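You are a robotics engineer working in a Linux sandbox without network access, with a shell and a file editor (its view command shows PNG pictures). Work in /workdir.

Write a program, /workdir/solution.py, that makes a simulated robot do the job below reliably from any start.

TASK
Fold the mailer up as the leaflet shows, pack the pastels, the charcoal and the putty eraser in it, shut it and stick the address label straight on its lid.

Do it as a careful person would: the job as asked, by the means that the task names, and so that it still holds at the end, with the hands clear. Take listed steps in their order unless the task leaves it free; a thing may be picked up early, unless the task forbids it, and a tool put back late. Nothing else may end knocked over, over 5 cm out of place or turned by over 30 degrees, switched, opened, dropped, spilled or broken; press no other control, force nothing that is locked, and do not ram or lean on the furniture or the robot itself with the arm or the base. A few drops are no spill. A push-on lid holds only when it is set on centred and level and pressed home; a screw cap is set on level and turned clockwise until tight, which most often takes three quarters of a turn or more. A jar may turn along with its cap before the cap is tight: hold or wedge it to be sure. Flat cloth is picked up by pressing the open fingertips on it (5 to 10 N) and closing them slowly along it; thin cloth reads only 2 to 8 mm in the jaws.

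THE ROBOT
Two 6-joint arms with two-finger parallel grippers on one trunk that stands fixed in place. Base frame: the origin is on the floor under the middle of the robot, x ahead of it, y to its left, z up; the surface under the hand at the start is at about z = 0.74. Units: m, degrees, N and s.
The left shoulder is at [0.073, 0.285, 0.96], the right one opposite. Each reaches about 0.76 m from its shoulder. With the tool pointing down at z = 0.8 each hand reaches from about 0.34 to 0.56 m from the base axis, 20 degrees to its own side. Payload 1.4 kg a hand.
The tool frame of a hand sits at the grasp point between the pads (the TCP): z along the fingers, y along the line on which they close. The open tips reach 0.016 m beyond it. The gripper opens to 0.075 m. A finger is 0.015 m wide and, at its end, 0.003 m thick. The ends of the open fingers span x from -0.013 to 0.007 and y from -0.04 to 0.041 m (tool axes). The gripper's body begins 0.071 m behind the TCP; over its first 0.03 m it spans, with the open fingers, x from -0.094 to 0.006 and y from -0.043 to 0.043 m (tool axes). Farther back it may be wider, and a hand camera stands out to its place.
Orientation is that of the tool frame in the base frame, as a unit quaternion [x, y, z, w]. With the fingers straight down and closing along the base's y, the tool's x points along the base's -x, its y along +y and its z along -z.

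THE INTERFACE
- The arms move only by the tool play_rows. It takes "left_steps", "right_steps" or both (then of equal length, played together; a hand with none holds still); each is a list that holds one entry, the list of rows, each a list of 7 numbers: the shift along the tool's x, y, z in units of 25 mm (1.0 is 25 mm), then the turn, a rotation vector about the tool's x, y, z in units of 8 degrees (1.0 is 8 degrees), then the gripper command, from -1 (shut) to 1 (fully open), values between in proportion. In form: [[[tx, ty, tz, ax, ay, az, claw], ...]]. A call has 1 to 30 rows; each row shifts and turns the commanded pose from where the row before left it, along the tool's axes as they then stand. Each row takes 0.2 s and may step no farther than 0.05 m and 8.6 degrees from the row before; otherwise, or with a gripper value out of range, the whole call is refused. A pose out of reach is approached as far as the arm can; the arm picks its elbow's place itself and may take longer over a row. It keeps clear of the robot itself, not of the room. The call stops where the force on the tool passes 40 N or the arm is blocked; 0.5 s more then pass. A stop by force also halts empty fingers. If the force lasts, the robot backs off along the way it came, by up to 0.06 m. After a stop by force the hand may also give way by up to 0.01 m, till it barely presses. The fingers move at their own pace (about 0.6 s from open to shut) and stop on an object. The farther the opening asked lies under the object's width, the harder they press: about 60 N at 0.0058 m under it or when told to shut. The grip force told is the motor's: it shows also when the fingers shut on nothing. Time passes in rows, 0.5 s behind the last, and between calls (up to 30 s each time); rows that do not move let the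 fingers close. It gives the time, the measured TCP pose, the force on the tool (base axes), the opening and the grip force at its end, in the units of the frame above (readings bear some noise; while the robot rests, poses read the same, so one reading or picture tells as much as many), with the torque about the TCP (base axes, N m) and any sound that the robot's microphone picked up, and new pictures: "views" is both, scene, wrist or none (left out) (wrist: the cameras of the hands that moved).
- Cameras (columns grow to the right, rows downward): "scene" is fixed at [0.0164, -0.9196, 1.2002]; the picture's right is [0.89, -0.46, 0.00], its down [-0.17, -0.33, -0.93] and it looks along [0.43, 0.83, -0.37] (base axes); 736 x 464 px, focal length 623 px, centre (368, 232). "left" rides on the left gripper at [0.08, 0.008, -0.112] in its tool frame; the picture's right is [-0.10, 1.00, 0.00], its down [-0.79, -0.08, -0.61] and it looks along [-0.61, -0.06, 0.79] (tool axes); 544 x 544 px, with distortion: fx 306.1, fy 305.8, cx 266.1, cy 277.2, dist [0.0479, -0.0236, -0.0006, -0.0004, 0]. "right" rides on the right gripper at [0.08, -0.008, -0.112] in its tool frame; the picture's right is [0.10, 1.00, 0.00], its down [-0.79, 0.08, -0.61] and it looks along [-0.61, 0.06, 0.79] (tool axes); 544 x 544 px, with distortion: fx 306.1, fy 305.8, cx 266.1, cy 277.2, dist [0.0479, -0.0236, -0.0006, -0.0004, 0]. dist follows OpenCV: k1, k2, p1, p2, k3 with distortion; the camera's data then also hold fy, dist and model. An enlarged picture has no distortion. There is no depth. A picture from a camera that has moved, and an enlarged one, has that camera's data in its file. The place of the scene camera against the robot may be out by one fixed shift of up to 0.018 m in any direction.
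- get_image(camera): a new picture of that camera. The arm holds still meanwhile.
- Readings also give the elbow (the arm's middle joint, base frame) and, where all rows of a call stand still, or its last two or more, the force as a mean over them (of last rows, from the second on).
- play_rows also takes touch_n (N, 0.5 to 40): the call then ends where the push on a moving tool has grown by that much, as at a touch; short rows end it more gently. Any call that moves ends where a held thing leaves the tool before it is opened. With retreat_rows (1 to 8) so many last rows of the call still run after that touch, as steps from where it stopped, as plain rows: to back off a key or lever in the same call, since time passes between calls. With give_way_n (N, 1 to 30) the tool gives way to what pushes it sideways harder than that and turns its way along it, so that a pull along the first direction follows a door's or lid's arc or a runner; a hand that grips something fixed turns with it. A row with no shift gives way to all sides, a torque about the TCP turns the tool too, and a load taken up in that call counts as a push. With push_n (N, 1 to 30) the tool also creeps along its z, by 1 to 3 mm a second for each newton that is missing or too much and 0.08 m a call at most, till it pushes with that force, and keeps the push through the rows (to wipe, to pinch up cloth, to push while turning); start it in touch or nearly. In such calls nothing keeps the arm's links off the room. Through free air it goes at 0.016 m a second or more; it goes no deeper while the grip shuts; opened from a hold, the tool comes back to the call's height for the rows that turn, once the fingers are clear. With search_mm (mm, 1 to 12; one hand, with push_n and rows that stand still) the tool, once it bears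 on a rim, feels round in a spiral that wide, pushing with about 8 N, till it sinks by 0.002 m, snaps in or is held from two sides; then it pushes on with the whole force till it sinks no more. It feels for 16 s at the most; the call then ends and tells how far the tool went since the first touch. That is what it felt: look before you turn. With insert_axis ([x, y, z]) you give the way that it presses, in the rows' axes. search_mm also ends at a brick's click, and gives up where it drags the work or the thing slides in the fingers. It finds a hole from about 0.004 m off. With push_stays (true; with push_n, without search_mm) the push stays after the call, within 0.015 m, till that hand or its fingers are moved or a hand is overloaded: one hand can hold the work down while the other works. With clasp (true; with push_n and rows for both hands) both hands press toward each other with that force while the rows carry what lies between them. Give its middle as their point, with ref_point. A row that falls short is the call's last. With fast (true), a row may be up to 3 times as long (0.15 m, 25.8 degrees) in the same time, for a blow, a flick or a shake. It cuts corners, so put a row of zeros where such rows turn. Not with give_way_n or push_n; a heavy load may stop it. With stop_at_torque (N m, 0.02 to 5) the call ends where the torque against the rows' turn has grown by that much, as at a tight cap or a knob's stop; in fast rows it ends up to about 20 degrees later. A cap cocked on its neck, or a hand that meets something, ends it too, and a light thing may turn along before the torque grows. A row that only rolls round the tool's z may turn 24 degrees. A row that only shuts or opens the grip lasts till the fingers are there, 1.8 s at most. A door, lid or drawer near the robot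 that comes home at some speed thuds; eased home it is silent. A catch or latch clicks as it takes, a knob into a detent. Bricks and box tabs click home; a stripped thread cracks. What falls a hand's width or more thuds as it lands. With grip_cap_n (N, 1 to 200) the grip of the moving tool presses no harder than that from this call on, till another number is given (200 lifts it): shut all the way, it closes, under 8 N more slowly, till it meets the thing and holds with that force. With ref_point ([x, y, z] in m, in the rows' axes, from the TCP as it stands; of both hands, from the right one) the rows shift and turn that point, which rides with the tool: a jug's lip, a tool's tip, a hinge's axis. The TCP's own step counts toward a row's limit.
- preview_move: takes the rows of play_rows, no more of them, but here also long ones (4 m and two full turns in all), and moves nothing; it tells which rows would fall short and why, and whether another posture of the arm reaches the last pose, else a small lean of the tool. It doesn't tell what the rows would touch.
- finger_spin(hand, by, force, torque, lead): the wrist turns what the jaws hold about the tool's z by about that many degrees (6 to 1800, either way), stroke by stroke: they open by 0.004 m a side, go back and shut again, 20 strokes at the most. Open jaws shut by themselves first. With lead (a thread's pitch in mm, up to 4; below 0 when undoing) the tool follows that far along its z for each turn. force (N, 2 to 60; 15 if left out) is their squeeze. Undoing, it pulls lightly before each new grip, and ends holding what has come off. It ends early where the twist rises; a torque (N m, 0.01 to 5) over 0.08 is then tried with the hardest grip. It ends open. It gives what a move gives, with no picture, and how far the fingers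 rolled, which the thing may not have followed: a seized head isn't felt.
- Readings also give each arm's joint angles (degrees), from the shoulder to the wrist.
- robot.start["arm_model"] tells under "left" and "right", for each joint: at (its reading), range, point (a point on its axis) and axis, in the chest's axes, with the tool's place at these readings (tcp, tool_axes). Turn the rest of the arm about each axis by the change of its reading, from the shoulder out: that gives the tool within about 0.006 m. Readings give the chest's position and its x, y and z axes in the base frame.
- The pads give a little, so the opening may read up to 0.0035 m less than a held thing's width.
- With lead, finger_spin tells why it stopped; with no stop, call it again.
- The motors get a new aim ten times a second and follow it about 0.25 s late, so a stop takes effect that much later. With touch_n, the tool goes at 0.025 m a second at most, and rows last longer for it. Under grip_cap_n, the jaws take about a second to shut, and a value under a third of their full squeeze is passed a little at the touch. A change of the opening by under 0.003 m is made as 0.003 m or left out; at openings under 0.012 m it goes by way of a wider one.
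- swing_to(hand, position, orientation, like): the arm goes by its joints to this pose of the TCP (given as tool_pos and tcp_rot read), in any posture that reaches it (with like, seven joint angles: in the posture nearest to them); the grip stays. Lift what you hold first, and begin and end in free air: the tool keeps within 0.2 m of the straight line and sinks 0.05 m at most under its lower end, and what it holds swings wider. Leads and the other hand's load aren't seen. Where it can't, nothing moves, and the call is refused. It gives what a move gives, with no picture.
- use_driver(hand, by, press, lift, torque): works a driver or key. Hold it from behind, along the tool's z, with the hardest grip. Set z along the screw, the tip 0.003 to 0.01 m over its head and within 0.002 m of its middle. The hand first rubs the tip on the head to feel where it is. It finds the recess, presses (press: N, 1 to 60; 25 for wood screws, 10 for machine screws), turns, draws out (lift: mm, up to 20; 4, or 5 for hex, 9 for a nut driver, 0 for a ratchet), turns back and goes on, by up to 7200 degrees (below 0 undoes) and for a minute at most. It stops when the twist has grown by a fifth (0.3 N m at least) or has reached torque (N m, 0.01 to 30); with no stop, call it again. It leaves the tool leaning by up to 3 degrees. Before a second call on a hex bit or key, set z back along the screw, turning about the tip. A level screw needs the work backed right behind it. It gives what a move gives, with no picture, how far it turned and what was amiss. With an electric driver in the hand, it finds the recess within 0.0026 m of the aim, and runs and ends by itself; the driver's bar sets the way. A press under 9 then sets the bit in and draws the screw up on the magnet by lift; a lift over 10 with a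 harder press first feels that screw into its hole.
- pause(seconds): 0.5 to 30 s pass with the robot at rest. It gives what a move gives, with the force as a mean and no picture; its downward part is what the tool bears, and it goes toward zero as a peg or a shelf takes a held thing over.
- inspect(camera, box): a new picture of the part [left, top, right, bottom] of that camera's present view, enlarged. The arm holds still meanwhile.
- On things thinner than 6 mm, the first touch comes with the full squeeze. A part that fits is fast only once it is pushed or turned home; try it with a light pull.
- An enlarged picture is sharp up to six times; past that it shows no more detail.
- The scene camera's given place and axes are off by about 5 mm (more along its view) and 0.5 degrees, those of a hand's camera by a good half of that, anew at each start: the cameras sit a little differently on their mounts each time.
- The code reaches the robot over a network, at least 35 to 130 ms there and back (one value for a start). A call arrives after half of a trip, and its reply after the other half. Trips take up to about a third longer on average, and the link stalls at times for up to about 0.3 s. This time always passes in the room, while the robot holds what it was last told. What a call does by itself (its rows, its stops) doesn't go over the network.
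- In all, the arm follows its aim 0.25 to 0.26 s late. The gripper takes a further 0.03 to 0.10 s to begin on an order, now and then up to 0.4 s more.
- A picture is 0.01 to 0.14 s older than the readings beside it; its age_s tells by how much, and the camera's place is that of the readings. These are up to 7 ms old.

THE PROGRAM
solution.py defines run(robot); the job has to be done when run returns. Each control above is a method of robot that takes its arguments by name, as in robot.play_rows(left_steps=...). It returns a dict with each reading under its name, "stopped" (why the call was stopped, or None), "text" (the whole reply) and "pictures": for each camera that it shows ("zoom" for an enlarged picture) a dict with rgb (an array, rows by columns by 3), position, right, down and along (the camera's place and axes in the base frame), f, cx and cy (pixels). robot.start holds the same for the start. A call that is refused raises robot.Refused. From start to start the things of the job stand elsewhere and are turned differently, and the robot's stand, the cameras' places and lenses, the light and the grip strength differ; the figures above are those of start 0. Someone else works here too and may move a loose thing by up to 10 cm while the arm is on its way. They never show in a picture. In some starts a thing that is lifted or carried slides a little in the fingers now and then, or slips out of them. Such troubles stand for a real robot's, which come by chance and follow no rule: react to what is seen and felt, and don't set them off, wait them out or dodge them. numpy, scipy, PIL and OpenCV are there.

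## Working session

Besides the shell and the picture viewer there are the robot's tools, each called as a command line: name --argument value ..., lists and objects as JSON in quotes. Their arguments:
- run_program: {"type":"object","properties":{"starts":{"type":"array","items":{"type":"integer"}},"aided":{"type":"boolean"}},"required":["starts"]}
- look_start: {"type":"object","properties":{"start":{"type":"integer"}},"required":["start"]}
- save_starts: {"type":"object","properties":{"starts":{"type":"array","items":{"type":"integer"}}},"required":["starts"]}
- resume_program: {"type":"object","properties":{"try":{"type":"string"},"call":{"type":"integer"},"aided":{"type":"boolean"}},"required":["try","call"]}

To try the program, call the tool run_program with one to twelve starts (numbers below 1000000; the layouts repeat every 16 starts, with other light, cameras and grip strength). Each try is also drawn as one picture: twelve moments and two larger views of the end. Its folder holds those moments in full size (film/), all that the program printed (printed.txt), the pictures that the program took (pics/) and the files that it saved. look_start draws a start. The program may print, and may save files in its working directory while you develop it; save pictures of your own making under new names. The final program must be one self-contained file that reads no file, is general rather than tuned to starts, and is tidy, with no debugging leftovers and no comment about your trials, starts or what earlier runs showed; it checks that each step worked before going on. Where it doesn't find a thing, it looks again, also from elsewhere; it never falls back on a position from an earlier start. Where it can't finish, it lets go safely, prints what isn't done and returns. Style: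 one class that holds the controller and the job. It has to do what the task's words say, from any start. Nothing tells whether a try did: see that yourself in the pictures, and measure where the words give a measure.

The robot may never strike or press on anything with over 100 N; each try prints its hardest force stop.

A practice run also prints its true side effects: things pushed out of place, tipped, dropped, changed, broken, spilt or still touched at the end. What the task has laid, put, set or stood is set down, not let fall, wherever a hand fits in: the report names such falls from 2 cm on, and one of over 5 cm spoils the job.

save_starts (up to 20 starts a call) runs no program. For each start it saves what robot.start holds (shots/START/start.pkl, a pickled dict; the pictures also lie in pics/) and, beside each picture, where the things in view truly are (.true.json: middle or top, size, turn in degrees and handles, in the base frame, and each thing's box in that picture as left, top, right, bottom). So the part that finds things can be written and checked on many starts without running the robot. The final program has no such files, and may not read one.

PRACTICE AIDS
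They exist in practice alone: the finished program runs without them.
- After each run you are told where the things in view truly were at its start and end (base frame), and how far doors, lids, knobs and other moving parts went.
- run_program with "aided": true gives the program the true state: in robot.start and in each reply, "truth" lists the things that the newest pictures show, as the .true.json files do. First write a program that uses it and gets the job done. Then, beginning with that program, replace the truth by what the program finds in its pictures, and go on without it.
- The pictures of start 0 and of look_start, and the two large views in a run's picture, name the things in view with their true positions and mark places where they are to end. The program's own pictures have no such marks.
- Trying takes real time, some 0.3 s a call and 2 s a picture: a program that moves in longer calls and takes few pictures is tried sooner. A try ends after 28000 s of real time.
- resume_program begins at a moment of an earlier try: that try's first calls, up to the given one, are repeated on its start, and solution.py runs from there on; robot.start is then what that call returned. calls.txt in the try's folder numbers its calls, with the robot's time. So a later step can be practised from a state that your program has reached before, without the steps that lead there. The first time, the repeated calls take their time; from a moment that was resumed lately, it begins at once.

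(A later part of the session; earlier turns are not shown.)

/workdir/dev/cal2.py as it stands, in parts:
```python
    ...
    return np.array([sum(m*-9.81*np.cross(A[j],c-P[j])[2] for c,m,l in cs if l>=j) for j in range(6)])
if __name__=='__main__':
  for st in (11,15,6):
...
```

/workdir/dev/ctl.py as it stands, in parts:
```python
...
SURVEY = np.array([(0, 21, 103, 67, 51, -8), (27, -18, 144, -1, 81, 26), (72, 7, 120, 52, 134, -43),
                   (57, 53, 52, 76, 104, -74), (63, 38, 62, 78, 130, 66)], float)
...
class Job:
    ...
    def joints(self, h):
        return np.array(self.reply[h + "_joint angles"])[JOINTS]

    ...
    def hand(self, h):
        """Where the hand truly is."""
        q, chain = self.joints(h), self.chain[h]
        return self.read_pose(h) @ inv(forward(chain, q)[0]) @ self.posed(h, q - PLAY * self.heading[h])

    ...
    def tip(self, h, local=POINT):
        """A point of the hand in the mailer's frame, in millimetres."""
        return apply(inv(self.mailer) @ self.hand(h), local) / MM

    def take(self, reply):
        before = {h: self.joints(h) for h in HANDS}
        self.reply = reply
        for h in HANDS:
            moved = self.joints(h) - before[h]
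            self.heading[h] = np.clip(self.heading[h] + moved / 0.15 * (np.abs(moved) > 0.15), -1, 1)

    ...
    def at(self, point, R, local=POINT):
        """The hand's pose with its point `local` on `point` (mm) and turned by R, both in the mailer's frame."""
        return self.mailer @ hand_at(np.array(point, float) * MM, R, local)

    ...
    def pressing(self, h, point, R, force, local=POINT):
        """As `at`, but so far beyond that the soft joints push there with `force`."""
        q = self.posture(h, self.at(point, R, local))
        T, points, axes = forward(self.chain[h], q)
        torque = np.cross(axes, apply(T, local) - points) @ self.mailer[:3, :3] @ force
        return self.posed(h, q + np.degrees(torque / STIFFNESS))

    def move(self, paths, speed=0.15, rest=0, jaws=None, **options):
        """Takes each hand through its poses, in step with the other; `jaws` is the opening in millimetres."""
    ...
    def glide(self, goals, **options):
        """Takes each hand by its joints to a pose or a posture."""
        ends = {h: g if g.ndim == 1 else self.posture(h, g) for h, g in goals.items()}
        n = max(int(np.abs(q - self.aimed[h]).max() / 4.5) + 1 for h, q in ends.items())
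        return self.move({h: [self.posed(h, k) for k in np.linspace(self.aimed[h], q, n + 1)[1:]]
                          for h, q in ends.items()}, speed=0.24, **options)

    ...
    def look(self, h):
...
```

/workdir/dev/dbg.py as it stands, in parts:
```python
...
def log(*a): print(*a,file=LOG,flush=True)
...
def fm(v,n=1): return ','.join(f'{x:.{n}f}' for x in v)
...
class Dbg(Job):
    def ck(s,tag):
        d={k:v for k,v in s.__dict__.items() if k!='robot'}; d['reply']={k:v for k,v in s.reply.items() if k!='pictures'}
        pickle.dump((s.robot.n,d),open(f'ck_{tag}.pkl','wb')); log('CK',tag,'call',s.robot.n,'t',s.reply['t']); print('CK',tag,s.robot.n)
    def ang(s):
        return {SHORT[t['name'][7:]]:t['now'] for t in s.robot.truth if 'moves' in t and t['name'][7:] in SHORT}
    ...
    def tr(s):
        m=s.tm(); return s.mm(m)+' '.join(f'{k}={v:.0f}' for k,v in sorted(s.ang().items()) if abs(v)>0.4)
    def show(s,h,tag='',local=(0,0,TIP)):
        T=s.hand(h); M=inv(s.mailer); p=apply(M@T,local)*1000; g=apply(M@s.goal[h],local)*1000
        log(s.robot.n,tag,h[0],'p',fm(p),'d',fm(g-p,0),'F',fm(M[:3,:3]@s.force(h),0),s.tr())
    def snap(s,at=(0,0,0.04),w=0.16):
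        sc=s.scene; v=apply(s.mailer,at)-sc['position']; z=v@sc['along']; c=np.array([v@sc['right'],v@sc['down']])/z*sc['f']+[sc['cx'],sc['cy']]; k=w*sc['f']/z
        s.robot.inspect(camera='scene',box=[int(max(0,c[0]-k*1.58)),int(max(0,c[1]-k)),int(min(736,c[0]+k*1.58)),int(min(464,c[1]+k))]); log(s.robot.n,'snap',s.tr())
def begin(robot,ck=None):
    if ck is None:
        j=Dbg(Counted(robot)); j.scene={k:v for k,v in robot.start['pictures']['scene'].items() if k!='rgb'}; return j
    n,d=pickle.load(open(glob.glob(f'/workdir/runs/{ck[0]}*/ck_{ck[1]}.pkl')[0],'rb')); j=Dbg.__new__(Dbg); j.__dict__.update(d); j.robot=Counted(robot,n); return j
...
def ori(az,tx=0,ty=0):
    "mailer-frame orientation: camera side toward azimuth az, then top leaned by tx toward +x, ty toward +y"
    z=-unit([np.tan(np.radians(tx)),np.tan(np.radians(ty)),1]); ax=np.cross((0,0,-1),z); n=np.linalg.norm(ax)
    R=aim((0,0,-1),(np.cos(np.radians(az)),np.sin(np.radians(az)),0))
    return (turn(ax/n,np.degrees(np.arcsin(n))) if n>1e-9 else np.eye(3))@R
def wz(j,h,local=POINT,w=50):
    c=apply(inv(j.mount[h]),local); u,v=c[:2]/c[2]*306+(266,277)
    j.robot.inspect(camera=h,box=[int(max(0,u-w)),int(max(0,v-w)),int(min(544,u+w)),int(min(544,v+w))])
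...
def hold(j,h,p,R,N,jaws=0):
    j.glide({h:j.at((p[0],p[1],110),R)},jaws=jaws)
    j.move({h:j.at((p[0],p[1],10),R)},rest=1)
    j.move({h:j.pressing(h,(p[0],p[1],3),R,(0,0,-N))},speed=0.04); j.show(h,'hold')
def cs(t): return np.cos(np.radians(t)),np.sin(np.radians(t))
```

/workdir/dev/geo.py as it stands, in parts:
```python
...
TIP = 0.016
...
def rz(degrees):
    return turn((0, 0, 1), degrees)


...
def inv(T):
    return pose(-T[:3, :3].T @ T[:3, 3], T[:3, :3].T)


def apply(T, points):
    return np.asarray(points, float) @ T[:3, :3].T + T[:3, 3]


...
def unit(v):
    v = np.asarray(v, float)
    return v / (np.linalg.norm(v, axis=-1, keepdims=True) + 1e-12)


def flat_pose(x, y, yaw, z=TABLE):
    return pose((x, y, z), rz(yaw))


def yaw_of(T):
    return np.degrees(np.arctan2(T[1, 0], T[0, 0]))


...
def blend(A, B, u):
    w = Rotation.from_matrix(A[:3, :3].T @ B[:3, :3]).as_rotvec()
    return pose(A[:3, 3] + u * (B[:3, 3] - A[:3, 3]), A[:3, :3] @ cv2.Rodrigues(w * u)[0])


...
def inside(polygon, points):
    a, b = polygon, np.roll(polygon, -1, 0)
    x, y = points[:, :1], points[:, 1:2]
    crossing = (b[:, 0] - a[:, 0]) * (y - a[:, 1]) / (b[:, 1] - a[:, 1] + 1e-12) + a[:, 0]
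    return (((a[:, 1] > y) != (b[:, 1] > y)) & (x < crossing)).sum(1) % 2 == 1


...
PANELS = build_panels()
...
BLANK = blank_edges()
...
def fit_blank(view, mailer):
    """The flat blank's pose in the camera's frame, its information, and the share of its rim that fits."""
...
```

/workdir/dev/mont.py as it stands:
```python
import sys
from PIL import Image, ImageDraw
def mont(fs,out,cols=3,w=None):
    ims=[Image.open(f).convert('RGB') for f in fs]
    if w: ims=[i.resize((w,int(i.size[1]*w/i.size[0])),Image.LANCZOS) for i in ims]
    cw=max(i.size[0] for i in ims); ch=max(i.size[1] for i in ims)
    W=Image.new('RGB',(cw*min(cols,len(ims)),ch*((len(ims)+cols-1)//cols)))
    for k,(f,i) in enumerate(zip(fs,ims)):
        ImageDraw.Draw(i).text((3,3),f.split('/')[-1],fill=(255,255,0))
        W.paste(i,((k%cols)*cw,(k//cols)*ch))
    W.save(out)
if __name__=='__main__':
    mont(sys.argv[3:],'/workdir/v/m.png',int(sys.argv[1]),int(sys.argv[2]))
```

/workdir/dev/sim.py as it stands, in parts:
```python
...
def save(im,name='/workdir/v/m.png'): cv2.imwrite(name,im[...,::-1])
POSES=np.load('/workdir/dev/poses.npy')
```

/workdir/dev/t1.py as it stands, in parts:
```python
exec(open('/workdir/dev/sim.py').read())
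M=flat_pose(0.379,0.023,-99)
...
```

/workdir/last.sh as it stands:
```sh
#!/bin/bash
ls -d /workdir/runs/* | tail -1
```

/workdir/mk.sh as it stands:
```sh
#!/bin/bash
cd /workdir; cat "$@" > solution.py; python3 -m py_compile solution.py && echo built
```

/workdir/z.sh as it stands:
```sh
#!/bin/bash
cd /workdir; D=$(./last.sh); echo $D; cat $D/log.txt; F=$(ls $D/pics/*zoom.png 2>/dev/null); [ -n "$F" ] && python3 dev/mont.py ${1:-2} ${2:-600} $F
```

```bash
cd /workdir && ./z.sh 1 600
```

```text
/workdir/runs/022_start13
-- 0 20 7
32 down r p 36.3,-135.2,-3.1 d -3,-3,-2 F -0,-0,1 M(0.376,0.023,0.741,-99.0,t0) 
33 push r p 33.4,-130.6,-3.0 d -4,19,2 F 5,-8,2 
34 push r p 33.1,-130.5,-2.6 d -4,21,4 F 4,-8,-1 
35 2 r p 32.7,-130.0,-1.9 d -2,23,9 F 1,-6,-7 
36 6 r p 31.0,-115.2,7.5 d -1,9,5 F -1,1,-2 
-- 8 20 7
38 down r p 34.6,-136.1,-1.8 d -1,-3,-4 F 0,0,2 
39 push r p 33.7,-129.5,-2.5 d -4,17,2 F 3,-7,2 
40 push r p 33.6,-129.2,-2.3 d -4,19,4 F 1,-8,1 
41 2 r p 32.9,-129.3,-1.4 d -2,22,10 F 1,-6,-8 
42 6 r p 32.8,-113.4,8.5 d -2,7,5 F -1,-1,-3 
-- 0 8 7
44 down r p 36.1,-131.3,-1.6 d -3,-2,-3 F -0,0,2 
45 push r p 35.4,-125.7,-2.0 d -8,21,-2 F 0,-6,6 
46 push r p 35.4,-125.4,-1.8 d -7,21,0 F 5,-8,2 
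47 2 r p 35.3,-125.1,-0.8 d -6,20,5 F 1,-6,-2 
48 6 r p 35.8,-124.5,4.7 d -7,20,4 F -4,-5,-4 M(0.377,0.023,0.741,-98.0,t0) front=5
49 10 r p 35.6,-124.5,9.2 d -6,21,4 F 1,-3,-4 front=8
50 15 r p 31.7,-107.4,17.5 d -3,6,2 F -2,-1,-3 
51 off r p 35.2,-138.4,47.9 d -0,-7,2 F -3,2,-1 
CK off call 51 t 97.5
```

```bash
cd /workdir && cat > dev/e.py <<'E'
def exp(robot):
    j=begin(robot,('021_start13','hold')); h='right'
    for yaw,lean,N in((0,20,7),):
        R=rz(yaw)@ori(0,0,-lean); s=-np.sign(R[1,1]); A=(0.007 if yaw else 0,0.0375*s,TIP); X=35; log('--',yaw,lean,N)
        def pic(): wz(j,h,A,45); j.snap((0.035,-0.129,0.01),0.04)
        j.move({h:[j.at((X,-140,30),R,A),j.at((X,-133,6),R,A)]},rest=1)
        j.move({h:j.pressing(h,(X,-133,0),R,(0,0,-9),A)},speed=0.03); j.show(h,'down',A); pic()
        j.move({h:j.pressing(h,(X,-129.3,0),R,(-1,N,-9),A)},speed=0.06); j.show(h,'push',A); pic()
        j.move({h:j.pressing(h,(X,-129.3,0),R,(-1,N,-5),A)},speed=0.06); j.show(h,'push',A)
        for t in (1,2,3,4,5,6):
            c,n=cs(t); T=min(t,11+0.37*(t-11))*0.011/0.07
            j.move({h:j.pressing(h,(X,-59-70.3*c,70.3*n),R,(-1,N*c+T*n,T*c-N*n),A)},speed=0.03); j.show(h,str(t),A); log('   q',fm(j.aimed[h]-j.joints(h)),j.ang()['front'])
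            if t==2: pic()
E
./mk.sh dev/geo.py dev/ctl.py dev/dbg.py dev/e.py
```

```text
built
```

resume_program --try "021_start13" --call 30 --aided true

```text
start 13: the program ran to its end; ended at 86 s after 16 calls; force stops 0; side effects: kit mailer is still touched; picture: runs/023_start13/film.png
truly, at the start (base frame, m): mailer middle [0.376, 0.023, 0.741], turned -99.0 degrees; pastels middle [0.502, -0.299, 0.757], turned -73.0 degrees; mailer inside top [0.38, 0.023, 0.743], turned -99.0 degrees; charcoal middle [0.429, -0.317, 0.756], turned -79.0 degrees; putty eraser middle [0.369, -0.342, 0.756], turned -68.0 degrees; label middle [0.398, 0.38, 0.815], turned -90.0 degrees; mailer front wall middle [0.283, 0.038, 0.741], turned to 0.0 degrees (shut 90.0, open 0.0); mailer right inner wall middle [0.343, -0.185, 0.741], turned to 0.0 degrees (shut 90.0, open 0.0); mailer right wall top middle [0.349, -0.147, 0.741], turned to 0.0 degrees (shut 90.0, open 0.0); mailer left front ear middle [0.303, 0.158, 0.741], turned to -0.0 degrees (shut 90.0, open 0.0); mailer right outer wall middle [0.355, -0.109, 0.741], turned to -0.0 degrees (shut 90.0, open 0.0); mailer right front ear middle [0.265, -0.082, 0.741], turned to -0.0 degrees (shut 90.0, open 0.0); picking board middle [0.439, -0.315, 0.744], turned -76.0 degrees; mailer left outer wall middle [0.397, 0.156, 0.741], turned to -0.0 degrees (shut 90.0, open 0.0); mailer right back ear middle [0.449, -0.111, 0.741], turned to 0.0 degrees (shut 90.0, open 0.0); mailer left wall top middle [0.403, 0.194, 0.741], turned to 0.0 degrees (shut 90.0, open 0.0)
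truly, at the end (base frame, m): mailer middle [0.376, 0.023, 0.741], turned -99.0 degrees; pastels middle [0.502, -0.299, 0.757], turned -73.0 degrees; mailer inside top [0.38, 0.022, 0.743], turned -99.0 degrees; charcoal middle [0.429, -0.317, 0.756], turned -79.0 degrees; label middle [0.398, 0.38, 0.815], turned -90.0 degrees; mailer front wall middle [0.283, 0.037, 0.742], turned to -0.0 degrees (shut 90.0, open 0.0); mailer back wall middle [0.47, 0.009, 0.742], turned to 0.0 degrees (shut 90.0, open 0.0); mailer left outer wall middle [0.397, 0.155, 0.742], turned to 0.0 degrees (shut 90.0, open 0.0); mailer left back ear middle [0.487, 0.129, 0.742], turned to 0.0 degrees (shut 90.0, open 0.0); mailer right front ear middle [0.266, -0.083, 0.742], turned to 0.0 degrees (shut 90.0, open 0.0); mailer left wall top middle [0.403, 0.194, 0.742], turned to -0.0 degrees (shut 90.0, open 0.0); mailer right outer wall middle [0.356, -0.109, 0.742], turned to 0.0 degrees (shut 90.0, open 0.0); mailer left front ear middle [0.303, 0.157, 0.742], turned to 0.0 degrees (shut 90.0, open 0.0); mailer left inner wall middle [0.408, 0.232, 0.742], turned to -0.0 degrees (shut 90.0, open 0.0); mailer lid middle [0.562, -0.006, 0.742], turned to -0.0 degrees (shut 90.0, open 0.0); mailer left lid wing middle [0.579, 0.107, 0.742], turned to 0.0 degrees (shut 90.0, open 0.0)
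truly, parts that move: mailer front wall turns from 90 (shut) to 0 (open) degrees: 0 at the start, 0 to 0 on the way, -0 at the end; mailer right inner wall turns from 90 (shut) to 0 (open) degrees: 0 at the start, 0 to 0 on the way, 0 at the end; mailer right wall top turns from 90 (shut) to 0 (open) degrees: 0 at the start, 0 to 0 on the way, -0 at the end; mailer left front ear turns from 90 (shut) to 0 (open) degrees: -0 at the start, -0 to -0 on the way, 0 at the end; mailer right outer wall turns from 90 (shut) to 0 (open) degrees: -0 at the start, -0 to -0 on the way, 0 at the end; mailer right front ear turns from 90 (shut) to 0 (open) degrees: -0 at the start, -0 to -0 on the way, 0 at the end; mailer left outer wall turns from 90 (shut) to 0 (open) degrees: -0 at the start, -0 to -0 on the way, 0 at the end; mailer right back ear turns from 90 (shut) to 0 (open) degrees: 0 at the start, 0 to 0 on the way, 0 at the end
```

```bash
cd /workdir && ./z.sh 2 450
```

```text
/workdir/runs/023_start13
-- 0 20 7
32 down r p 35.2,-135.0,-2.5 d -1,-3,-3 F 1,-0,2 M(0.376,0.023,0.741,-99.0,t0) 
34 snap 
35 push r p 33.7,-130.8,-3.9 d -5,19,3 F -0,-5,-2 
37 snap 
38 push r p 33.6,-130.4,-3.7 d -4,21,5 F 5,-9,-2 
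39 1 r p 33.5,-130.2,-1.6 d -3,23,8 F 3,-6,-6 
   q -0.5,-0.5,-0.5,-1.5,5.2,-2.0 -0.0
40 2 r p 33.5,-130.4,-0.8 d -3,24,8 F 2,-6,-7 
   q -0.5,-0.5,-0.3,-1.6,5.1,-2.0 -0.0
42 snap 
43 3 r p 32.7,-124.1,2.5 d -2,17,6 F -0,-1,-2 
   q -0.5,-0.4,-0.1,-1.5,3.6,-1.4 -0.0
44 4 r p 31.9,-111.9,6.6 d -2,5,3 F -1,-0,-3 
   q -0.3,-0.5,0.1,-0.5,0.6,-0.6 -0.0
45 5 r p 31.6,-111.2,7.1 d -1,5,4 F -2,1,-3 
   q -0.2,-0.4,0.0,-0.3,0.6,-0.5 -0.0
46 6 r p 31.3,-110.2,9.2 d -1,4,3 F -5,0,-2 
   q -0.2,-0.3,-0.2,-0.0,0.7,-0.4 -0.0
```

View /workdir/v/m.png

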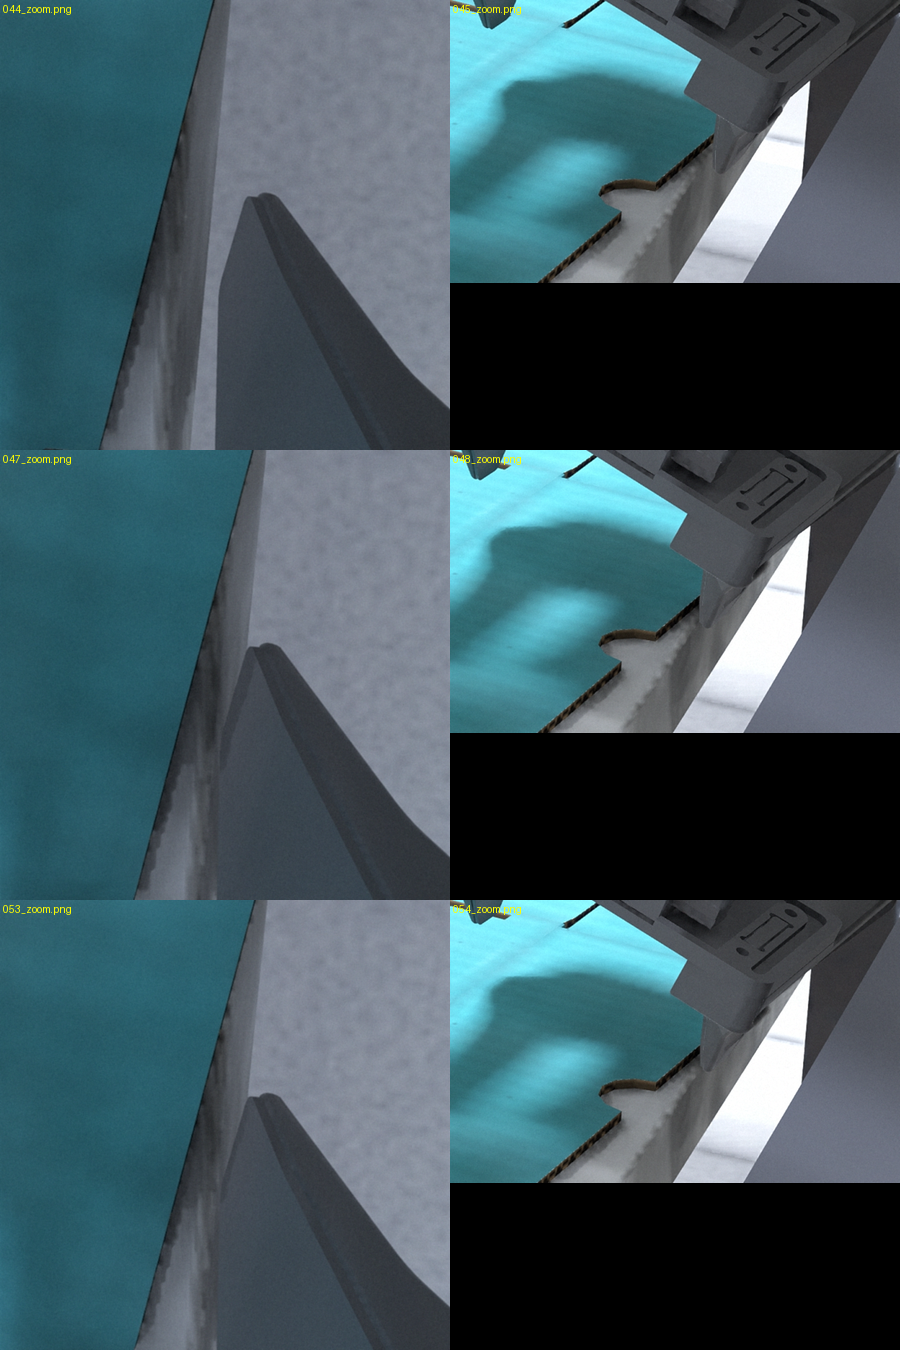

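```bash
cd /workdir
cat >> dev/dbg.py <<'E'
def drag(j,h,goal,az=-90,N=14,p=(0,0)):
    R=ori(az); j.glide({h:j.at((*p,110),R)},jaws=75); j.move({h:j.at((*p,10),R)},rest=1)
    j.move({h:j.pressing(h,(*p,3),R,(0,0,-N))},speed=0.04); j.show(h,'press')
    M0=j.mailer; grip=inv(M0)@j.hand(h); d=goal[:3,3]-M0[:3,3]; path=[]
    for u in np.linspace(0,1,6):
        j.mailer=blend(M0,goal,u); path.append(j.pressing(h,(*p,3),R,j.mailer[:3,:3].T@unit(d)*0.55*N+(0,0,-N)))
    path.append(j.pressing(h,(*p,3),R,(0,0,-N))); j.move({h:path},speed=0.08); j.show(h,'dragged')
    j.move({h:j.at((*p,110),R)},rest=1)
def refind(j,h):
    v=j.look(h); T,H,share=fit_blank(v,j.mailer); T=v.T@T; j.mailer=flat_pose(T[0,3],T[1,3],yaw_of(T)); log('refind %.2f'%share,fm(T[:3,3]*1000),'%.1f'%yaw_of(T),j.tr())
E
cat > dev/e.py <<'E'
def exp(robot):
    j=begin(robot,('020_start13','cal')); h='right'
    drag(j,'left',flat_pose(0.41,0.03,-90),az=-120); j.glide({'left':SURVEY[4]},rest=2); refind(j,'left')
    hold(j,'left',(-30,28),ori(-90,-25,0),20)
    R=ori(0,0,-20); s=-np.sign(R[1,1]); A=(0,0.0375*s,TIP); X=35
    j.glide({h:j.at((X,-134,110),R,A)},jaws=75); j.ck('hold')
    for yaw,lean,N in((0,20,7),(8,20,7),(0,8,7)):
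        R=rz(yaw)@ori(0,0,-lean); s=-np.sign(R[1,1]); A=(0.007 if yaw else 0,0.0375*s,TIP); X=35; log('--',yaw,lean,N)
        j.move({h:[j.at((X,-140,30),R,A),j.at((X,-133,6),R,A)]},rest=1)
        j.move({h:j.pressing(h,(X,-133,0),R,(0,0,-7),A)},speed=0.03); j.show(h,'down',A)
        j.move({h:j.pressing(h,(X,-129.3,0),R,(-1,N,-6),A)},speed=0.06); j.show(h,'push',A)
        for t in (3,8,14,20,30,40):
            c,n=cs(t); T=min(t,11+0.37*(t-11))*0.011/0.07
            j.move({h:j.pressing(h,(X,-59-70.3*c,70.3*n),R,(-1,N*c+T*n,T*c-N*n),A)},speed=0.03); j.show(h,str(t),A)
            if t>5 and j.ang()['front']<t/2-2: break
        else: break
        if j.ang()['front']>3: break
    j.move({h:j.at((X,-145,50),R,A)}); j.show(h,'off',A); j.ck('off')
E
./mk.sh dev/geo.py dev/ctl.py dev/dbg.py dev/e.py
```

```text
built
```

resume_program --try "020_start13" --call 26 --aided true

```text
start 13: the program ran to its end; ended at 111 s after 30 calls; force stops 0; side effects: kit mailer is still touched; picture: runs/024_start13/film.png
truly, at the start (base frame, m): mailer middle [0.376, 0.023, 0.741], turned -99.0 degrees; pastels middle [0.502, -0.299, 0.757], turned -73.0 degrees; mailer inside top [0.38, 0.023, 0.743], turned -99.0 degrees; charcoal middle [0.429, -0.317, 0.756], turned -79.0 degrees; putty eraser middle [0.369, -0.342, 0.756], turned -68.0 degrees; label middle [0.398, 0.38, 0.815], turned -90.0 degrees; mailer front wall middle [0.283, 0.038, 0.741], turned to 0.0 degrees (shut 90.0, open 0.0); mailer right inner wall middle [0.343, -0.185, 0.741], turned to 0.0 degrees (shut 90.0, open 0.0); mailer right wall top middle [0.349, -0.147, 0.741], turned to 0.0 degrees (shut 90.0, open 0.0); mailer left front ear middle [0.303, 0.158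, 0.741], turned to -0.0 degrees (shut 90.0, open 0.0); mailer right outer wall middle [0.355, -0.109, 0.741], turned to -0.0 degrees (shut 90.0, open 0.0); mailer right front ear middle [0.265, -0.082, 0.741], turned to -0.0 degrees (shut 90.0, open 0.0); picking board middle [0.439, -0.315, 0.744], turned -76.0 degrees; mailer left outer wall middle [0.397, 0.156, 0.741], turned to -0.0 degrees (shut 90.0, open 0.0); mailer right back ear middle [0.449, -0.111, 0.741], turned to 0.0 degrees (shut 90.0, open 0.0); mailer left wall top middle [0.403, 0.194, 0.741], turned to 0.0 degrees (shut 90.0, open 0.0)
truly, at the end (base frame, m): mailer middle [0.403, 0.028, 0.741], turned -98.0 degrees; pastels middle [0.502, -0.299, 0.757], turned -73.0 degrees; mailer inside top [0.407, 0.027, 0.743], turned -98.0 degrees; charcoal middle [0.429, -0.317, 0.756], turned -79.0 degrees; label middle [0.398, 0.38, 0.815], turned -90.0 degrees; mailer front wall middle [0.31, 0.041, 0.742], turned to 0.0 degrees (shut 90.0, open 0.0); mailer back wall middle [0.497, 0.014, 0.742], turned to 0.0 degrees (shut 90.0, open 0.0); mailer left outer wall middle [0.422, 0.16, 0.742], turned to 0.0 degrees (shut 90.0, open 0.0); mailer left back ear middle [0.512, 0.135, 0.742], turned to 0.0 degrees (shut 90.0, open 0.0); mailer right front ear middle [0.293, -0.079, 0.742], turned to 0.0 degrees (shut 90.0, open 0.0); mailer left wall top middle [0.427, 0.199, 0.742], turned to -0.0 degrees (shut 90.0, open 0.0); mailer left front ear middle [0.328, 0.161, 0.742], turned to 0.0 degrees (shut 90.0, open 0.0); mailer right outer wall middle [0.384, -0.105, 0.742], turned to 0.0 degrees (shut 90.0, open 0.0); mailer left inner wall middle [0.433, 0.237, 0.742], turned to -0.0 degrees (shut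 90.0, open 0.0); mailer lid middle [0.588, 0.001, 0.742], turned to -0.0 degrees (shut 90.0, open 0.0); mailer left lid wing middle [0.605, 0.114, 0.742], turned to 0.0 degrees (shut 90.0, open 0.0)
truly, parts that move: mailer front wall turns from 90 (shut) to 0 (open) degrees: 0 at the start, 0 to 10 on the way, 0 at the end; mailer right inner wall turns from 90 (shut) to 0 (open) degrees: 0 at the start, 0 to 0 on the way, -0 at the end; mailer right wall top turns from 90 (shut) to 0 (open) degrees: 0 at the start, 0 to 0 on the way, -0 at the end; mailer left front ear turns from 90 (shut) to 0 (open) degrees: -0 at the start, -0 to -0 on the way, 0 at the end; mailer right outer wall turns from 90 (shut) to 0 (open) degrees: -0 at the start, -0 to -0 on the way, 0 at the end; mailer right front ear turns from 90 (shut) to 0 (open) degrees: -0 at the start, -0 to -0 on the way, 0 at the end; mailer left outer wall turns from 90 (shut) to 0 (open) degrees: -0 at the start, -0 to -0 on the way, 0 at the end; mailer right back ear turns from 90 (shut) to 0 (open) degrees: 0 at the start, 0 to 0.1 on the way, 0.1 at the end
CK hold 37
CK off 56
```

```bash
cd /workdir && ./z.sh 2 450
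```

```text
/workdir/runs/024_start13
29 press l p -2.3,1.9,0.9 d 3,2,-9 F -2,-5,8 M(0.376,0.023,0.741,-99.0,t0) 
30 dragged l p -1.9,1.2,0.7 d 2,3,-9 F -4,-2,13 M(0.4,0.028,0.741,-99.0,t0) 
refind 1.00 403.2,28.3,740.2 -99.5 
36 hold l p -35.8,24.6,-0.7 d -19,7,-22 F -1,-2,22 
   # 37 play_rows  right hand out of reach, approached as far as the arm can: row 15 (row 15: the arm would meet the other arm; short by 0.01 m and 2.0 degrees)
CK hold call 37 t 90.1
-- 0 20 7
39 down r p 35.3,-129.3,-1.5 d -1,-8,-3 F -3,-0,7 
40 push r p 35.6,-125.3,-0.9 d -6,15,2 F -3,-8,8 
41 3 r p 35.4,-124.2,0.9 d -5,18,8 F 4,-8,-0 M(0.401,0.028,0.741,-99.0,t0) front=1
42 8 r p 35.6,-124.0,4.5 d -5,19,11 F 0,-8,-5 front=4
43 14 r p 31.6,-106.6,16.8 d -1,3,6 F -1,-0,-2 
-- 8 20 7
45 down r p 37.4,-127.9,-1.3 d -3,-10,-4 F 1,-1,7 
46 push r p 36.6,-124.1,-1.3 d -7,14,3 F 5,-9,9 
47 3 r p 36.4,-123.6,-0.3 d -6,17,10 F 1,-7,1 
48 8 r p 32.6,-105.4,9.6 d -2,-0,6 F -2,-1,-2 M(0.402,0.028,0.741,-98.0,t0) 
-- 0 8 7
50 down r p 38.1,-127.2,-2.4 d -4,-6,-2 F -2,2,8 
51 push r p 38.3,-122.8,-1.4 d -10,18,-1 F -2,-6,4 
52 3 r p 38.2,-122.3,0.3 d -9,18,5 F 1,-8,-3 front=1
53 8 r p 38.2,-122.0,6.0 d -9,19,5 F 0,-7,-4 front=6
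54 14 r p 38.3,-121.0,12.4 d -9,20,6 F 2,-7,-4 M(0.403,0.028,0.741,-98.0,t0) front=10
55 20 r p 28.4,-97.5,20.6 d 1,-2,5 F -2,0,-3 
56 off r p 33.2,-134.4,44.9 d 2,-11,5 F -4,1,-2 
CK off call 56 t 111.5
```

```bash
cd /workdir && cat > dev/e.py <<'E'
def exp(robot):
    j=begin(robot,('024_start13','hold')); h='right'; j.mailer=flat_pose(0.404,0.0283,-99.5)
    for yaw,lean,N,zs in((0,10,7,(8,)),(0,10,11,(8,)),(0,10,11,(30,)),(0,-5,11,(30,))):
        R=rz(yaw)@ori(0,0,-lean); s=-np.sign(R[1,1]); A=(0.007 if yaw else 0,0.0375*s,TIP); X=30; log('--',yaw,lean,N)
        if lean<0: A=(0,0,TIP)
        j.move({h:[j.at((X,-145,30),R,A),j.at((X,-136,6),R,A)]},rest=1,jaws=75 if lean>0 else 0)
        j.move({h:j.pressing(h,(X,-135,0),R,(0,0,-6),A)},speed=0.03); j.show(h,'down',A)
        j.move({h:j.pressing(h,(X,-129.3,0),R,(-3,N,-6),A)},speed=0.06); j.show(h,'push',A)
        for z in zs:
            t=np.degrees(np.arcsin(z/70.3)); c,n=cs(t); T=min(t,11+0.37*(t-11))*0.011/0.07
            j.move({h:j.pressing(h,(X,-59-70.3*c,70.3*n),R,(-3,N*c+T*n,T*c-N*n+2),A)},speed=0.2); j.show(h,str(z),A)
            for k in range(3):
                j.take(j.robot.pause(seconds=1.0)); log('    ',j.ang()['front'],fm(j.tip(h,A)))
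        if j.ang()['front']>12: break
        j.move({h:j.at((X,-145,15),R,A)}); log('rest',j.ang()['front'])
    j.move({h:j.at((X,-145,50),R,A)}); j.show(h,'off',A); j.ck('off')
E
./mk.sh dev/geo.py dev/ctl.py dev/dbg.py dev/e.py
```

```text
built
```

resume_program --try "024_start13" --call 37 --aided true

```text
start 13: the program ran to its end; ended at 131 s after 32 calls; force stops 0; side effects: kit mailer is still touched; picture: runs/025_start13/film.png
truly, at the start (base frame, m): mailer middle [0.376, 0.023, 0.741], turned -99.0 degrees; pastels middle [0.502, -0.299, 0.757], turned -73.0 degrees; mailer inside top [0.38, 0.023, 0.743], turned -99.0 degrees; charcoal middle [0.429, -0.317, 0.756], turned -79.0 degrees; putty eraser middle [0.369, -0.342, 0.756], turned -68.0 degrees; label middle [0.398, 0.38, 0.815], turned -90.0 degrees; mailer front wall middle [0.283, 0.038, 0.741], turned to 0.0 degrees (shut 90.0, open 0.0); mailer right inner wall middle [0.343, -0.185, 0.741], turned to 0.0 degrees (shut 90.0, open 0.0); mailer right wall top middle [0.349, -0.147, 0.741], turned to 0.0 degrees (shut 90.0, open 0.0); mailer left front ear middle [0.303, 0.158, 0.741], turned to -0.0 degrees (shut 90.0, open 0.0); mailer right outer wall middle [0.355, -0.109, 0.741], turned to -0.0 degrees (shut 90.0, open 0.0); mailer right front ear middle [0.265, -0.082, 0.741], turned to -0.0 degrees (shut 90.0, open 0.0); picking board middle [0.439, -0.315, 0.744], turned -76.0 degrees; mailer left outer wall middle [0.397, 0.156, 0.741], turned to -0.0 degrees (shut 90.0, open 0.0); mailer right back ear middle [0.449, -0.111, 0.741], turned to 0.0 degrees (shut 90.0, open 0.0); mailer left wall top middle [0.403, 0.194, 0.741], turned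 to 0.0 degrees (shut 90.0, open 0.0)
truly, at the end (base frame, m): mailer middle [0.405, 0.028, 0.741], turned -98.0 degrees; pastels middle [0.502, -0.299, 0.757], turned -73.0 degrees; mailer inside top [0.409, 0.028, 0.743], turned -98.0 degrees; label middle [0.398, 0.38, 0.815], turned -90.0 degrees; mailer front wall middle [0.312, 0.042, 0.746], turned to 7.9 degrees (shut 90.0, open 0.0); mailer back wall middle [0.499, 0.014, 0.742], turned to 0.0 degrees (shut 90.0, open 0.0); mailer left outer wall middle [0.425, 0.161, 0.742], turned to 0.0 degrees (shut 90.0, open 0.0); mailer left back ear middle [0.515, 0.135, 0.742], turned to 0.0 degrees (shut 90.0, open 0.0); mailer right front ear middle [0.296, -0.078, 0.746], turned to 0.0 degrees (shut 90.0, open 0.0); mailer left wall top middle [0.43, 0.199, 0.742], turned to -0.0 degrees (shut 90.0, open 0.0); mailer left front ear middle [0.331, 0.162, 0.746], turned to 0.0 degrees (shut 90.0, open 0.0); mailer left inner wall middle [0.436, 0.237, 0.742], turned to -0.0 degrees (shut 90.0, open 0.0); mailer lid middle [0.591, 0.001, 0.742], turned to -0.0 degrees (shut 90.0, open 0.0); mailer left lid wing middle [0.607, 0.113, 0.742], turned to 0.0 degrees (shut 90.0, open 0.0); mailer right back ear middle [0.48, -0.105, 0.742], turned to 0.1 degrees (shut 90.0, open 0.0); mailer right outer wall middle [0.386, -0.104, 0.742], turned to 0.0 degrees (shut 90.0, open 0.0)
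truly, parts that move: mailer front wall turns from 90 (shut) to 0 (open) degrees: 0 at the start, 0 to 23.5 on the way, 7.9 at the end; mailer right inner wall turns from 90 (shut) to 0 (open) degrees: 0 at the start, 0 to 0 on the way, -0 at the end; mailer right wall top turns from 90 (shut) to 0 (open) degrees: 0 at the start, 0 to 0 on the way, -0 at the end; mailer left front ear turns from 90 (shut) to 0 (open) degrees: -0 at the start, -0 to -0 on the way, 0 at the end; mailer right outer wall turns from 90 (shut) to 0 (open) degrees: -0 at the start, -0 to -0 on the way, 0 at the end; mailer right front ear turns from 90 (shut) to 0 (open) degrees: -0 at the start, -0 to -0 on the way, 0 at the end; mailer left outer wall turns from 90 (shut) to 0 (open) degrees: -0 at the start, -0 to -0 on the way, 0 at the end; mailer right back ear turns from 90 (shut) to 0 (open) degrees: 0 at the start, 0 to 0.1 on the way, 0.1 at the end
CK off 69
```

```bash
cd /workdir && ./z.sh 2 450
```

```text
/workdir/runs/025_start13
-- 0 10 7
39 down r p 30.0,-127.6,0.4 d -1,-8,-4 F 1,-0,5 
40 push r p 29.9,-124.7,0.3 d -15,20,-2 F 6,-10,7 
41 8 r p 19.5,-103.9,5.9 d -4,1,6 F -1,1,-3 
     -0.0 18.9,-101.6,5.9
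     -0.0 18.9,-101.6,5.9
     -0.0 18.9,-101.6,5.9
rest -0.0
-- 0 10 11
47 down r p 30.0,-131.5,-1.6 d -1,-4,-2 F 0,-2,4 
48 push r p 29.3,-122.2,-1.6 d -15,31,2 F 8,-12,4 M(0.402,0.028,0.741,-99.0,t0) 
49 8 r p 29.3,-119.8,4.1 d -14,31,10 F 2,-9,-4 M(0.405,0.028,0.741,-98.0,t0) front=4
     3.9 29.2,-119.8,4.3
     3.9 29.2,-119.8,4.3
     3.9 29.2,-119.8,4.3
rest 0.5
-- 0 10 11
55 down r p 31.3,-130.0,-2.1 d -2,-6,-2 F 2,-3,8 front=0
56 push r p 28.8,-120.1,-1.5 d -15,29,2 F 6,-12,4 front=0
57 30 r p 23.5,-103.2,27.3 d -8,20,7 F -1,0,-2 front=2
     2.2 16.9,-85.6,30.5
     2.2 16.9,-85.6,30.5
     2.2 16.9,-85.6,30.5
rest 2.2
-- 0 -5 11
63 down r p 31.2,-129.2,-2.0 d -2,-5,-2 F -4,1,6 front=2
64 push r p 31.1,-122.8,-2.2 d -18,34,0 F 8,-15,3 front=2
65 30 r p 31.3,-117.5,23.2 d -17,35,8 F 2,-10,-2 front=23
     23.3 31.4,-117.2,23.9
     23.4 31.4,-117.2,24.0
     23.5 31.4,-117.1,24.1
69 off r p 30.1,-137.1,43.7 d -0,-8,6 F -5,2,-2 front=8
CK off call 69 t 130.9
```

```bash
cd /workdir
cat > dev/lay.py <<'E'
exec(open('/workdir/dev/sim.py').read())
LAY=[]
for s in range(16):
    T={}
    for f in glob.glob(f'/workdir/shots/{s}/pics/*.true.json'):
        d=json.load(open(f)); d=d if isinstance(d,list) else d['things']
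        for t in d: T[t['name']]=t
    LAY.append(T)
def rect(t): return (np.array([(-1,-1),(1,-1),(1,1),(-1,1)])*t['size'][:2]/2)@rz(t['yaw'])[:2,:2].T+t['centre'][:2]
def pd(pts,sh):
    a,b=sh,np.roll(sh,-1,0); e=b-a; t=np.clip(((pts[:,None]-a)*e).sum(2)/(e*e).sum(1),0,1); d=np.linalg.norm(pts[:,None]-a-t[...,None]*e,axis=2).min(1); d[inside(sh,pts)]*=-1; return d.min()
if __name__=='__main__':
  im=np.full((4*260,4*260,3),255,'u1')
  for s,T in enumerate(LAY):
    L=np.array(T['label']['centre'][:2]); B=rect(T['picking board']) if 'picking board' in T else None
    F=L+(0.026,0)+np.array([(-1,-1),(1,-1),(1,1),(-1,1)])*(0.06,0.059); Lf=L+(0.281,-0.715)+np.array([(-1,-1),(1,-1),(1,1),(-1,1)])*(0.0965,0.21)
    o=np.array([s%4*260,s//4*260]); f=lambda p:(np.c_[130-(p[:,1]-0.0)*220,250-(p[:,0]-0.0)*280]+o).astype('i4') if 0 else (np.c_[130-p[:,1]*220,230-p[:,0]*220]+o).astype('i4')
    M=flat_pose(*POSES[s])
    for P in PANELS.values(): cv2.fillPoly(im,[f(apply(M,np.c_[P.shape,P.shape[:,0]*0]))],(0,160,160))
    for p,c in((B,(180,120,50)),(F,(40,40,40)),(Lf,(200,200,200))):
        if p is not None: cv2.fillPoly(im,[f(p)],c)
    for x,c in((L[0]-0.153,(255,0,0)),(0.15,(0,0,0))): cv2.polylines(im,[f(np.array([(x,-0.55),(x,0.55)]))],False,c)
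    cv2.putText(im,str(s),tuple(int(k) for k in o+(5,30)),0,0.6,(0,0,0))
    out=[]
    for x0 in(0.33,0.37,0.41,0.45):
        ys=[y for y in np.arange(-0.15,0.25,0.005) if min(pd(apply(flat_pose(x0,y,-90),BLANK[0])[:,:2],p) for p in(B,F,Lf) if p is not None)>0]
        out.append('%4.0f..%4.0f'%(ys[0]*1e3,ys[-1]*1e3) if ys else '    none  ')
    print(s,'edge %.3f'%(L[0]-0.153),POSES[s][:2],*out,B is None or '')
  save(im)
E
python3 dev/lay.py
```

```text
0 edge 0.195 [ 0.307 -0.049]  -25..  25  -25..  25  -25..  25  -25..  25 
1 edge 0.195 [0.401 0.117]  125.. 175  125.. 175  125.. 175  125.. 175 
2 edge 0.195 [ 0.336 -0.048]  -75.. -25  -75.. -25  -75.. -25  -75.. -25 
3 edge 0.245 [0.345 0.098]   10.. 125   70.. 125   75.. 125   75.. 125 
4 edge 0.195 [0.277 0.12 ]   75.. 125   75.. 125   75.. 125   75.. 125 
5 edge 0.145 [0.252 0.032]   50..  75   60..  75   55..  75  120.. 170 
6 edge 0.195 [0.304 0.042]   75.. 125   75.. 125   75.. 125   75.. 125 
7 edge 0.295 [ 0.454 -0.063] -105.. 120  -80..  25  -45..  25  -25..  25 
8 edge 0.245 [0.415 0.09 ]   75.. 125   75.. 125   75.. 125   75.. 125 
9 edge 0.195 [0.294 0.007]   25..  75   25..  75   25..  75   25..  75 
10 edge 0.145 [0.3   0.011]  -25..  25  -25..  25  -25..  25   70.. 120 True
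11 edge 0.245 [0.353 0.055]  -30..  75   20..  75   25..  75   25..  75 
12 edge 0.145 [0.253 0.022]   25..  75   25..  75   25..  75  120.. 170 
13 edge 0.245 [0.376 0.023]    5..  75   20..  75   25..  75   35..  75 
14 edge 0.295 [0.439 0.079]   75.. 220   75.. 125   75.. 125   75.. 125 
15 edge 0.145 [0.332 0.062]   25..  75   25..  75   25..  75  120.. 170 
```

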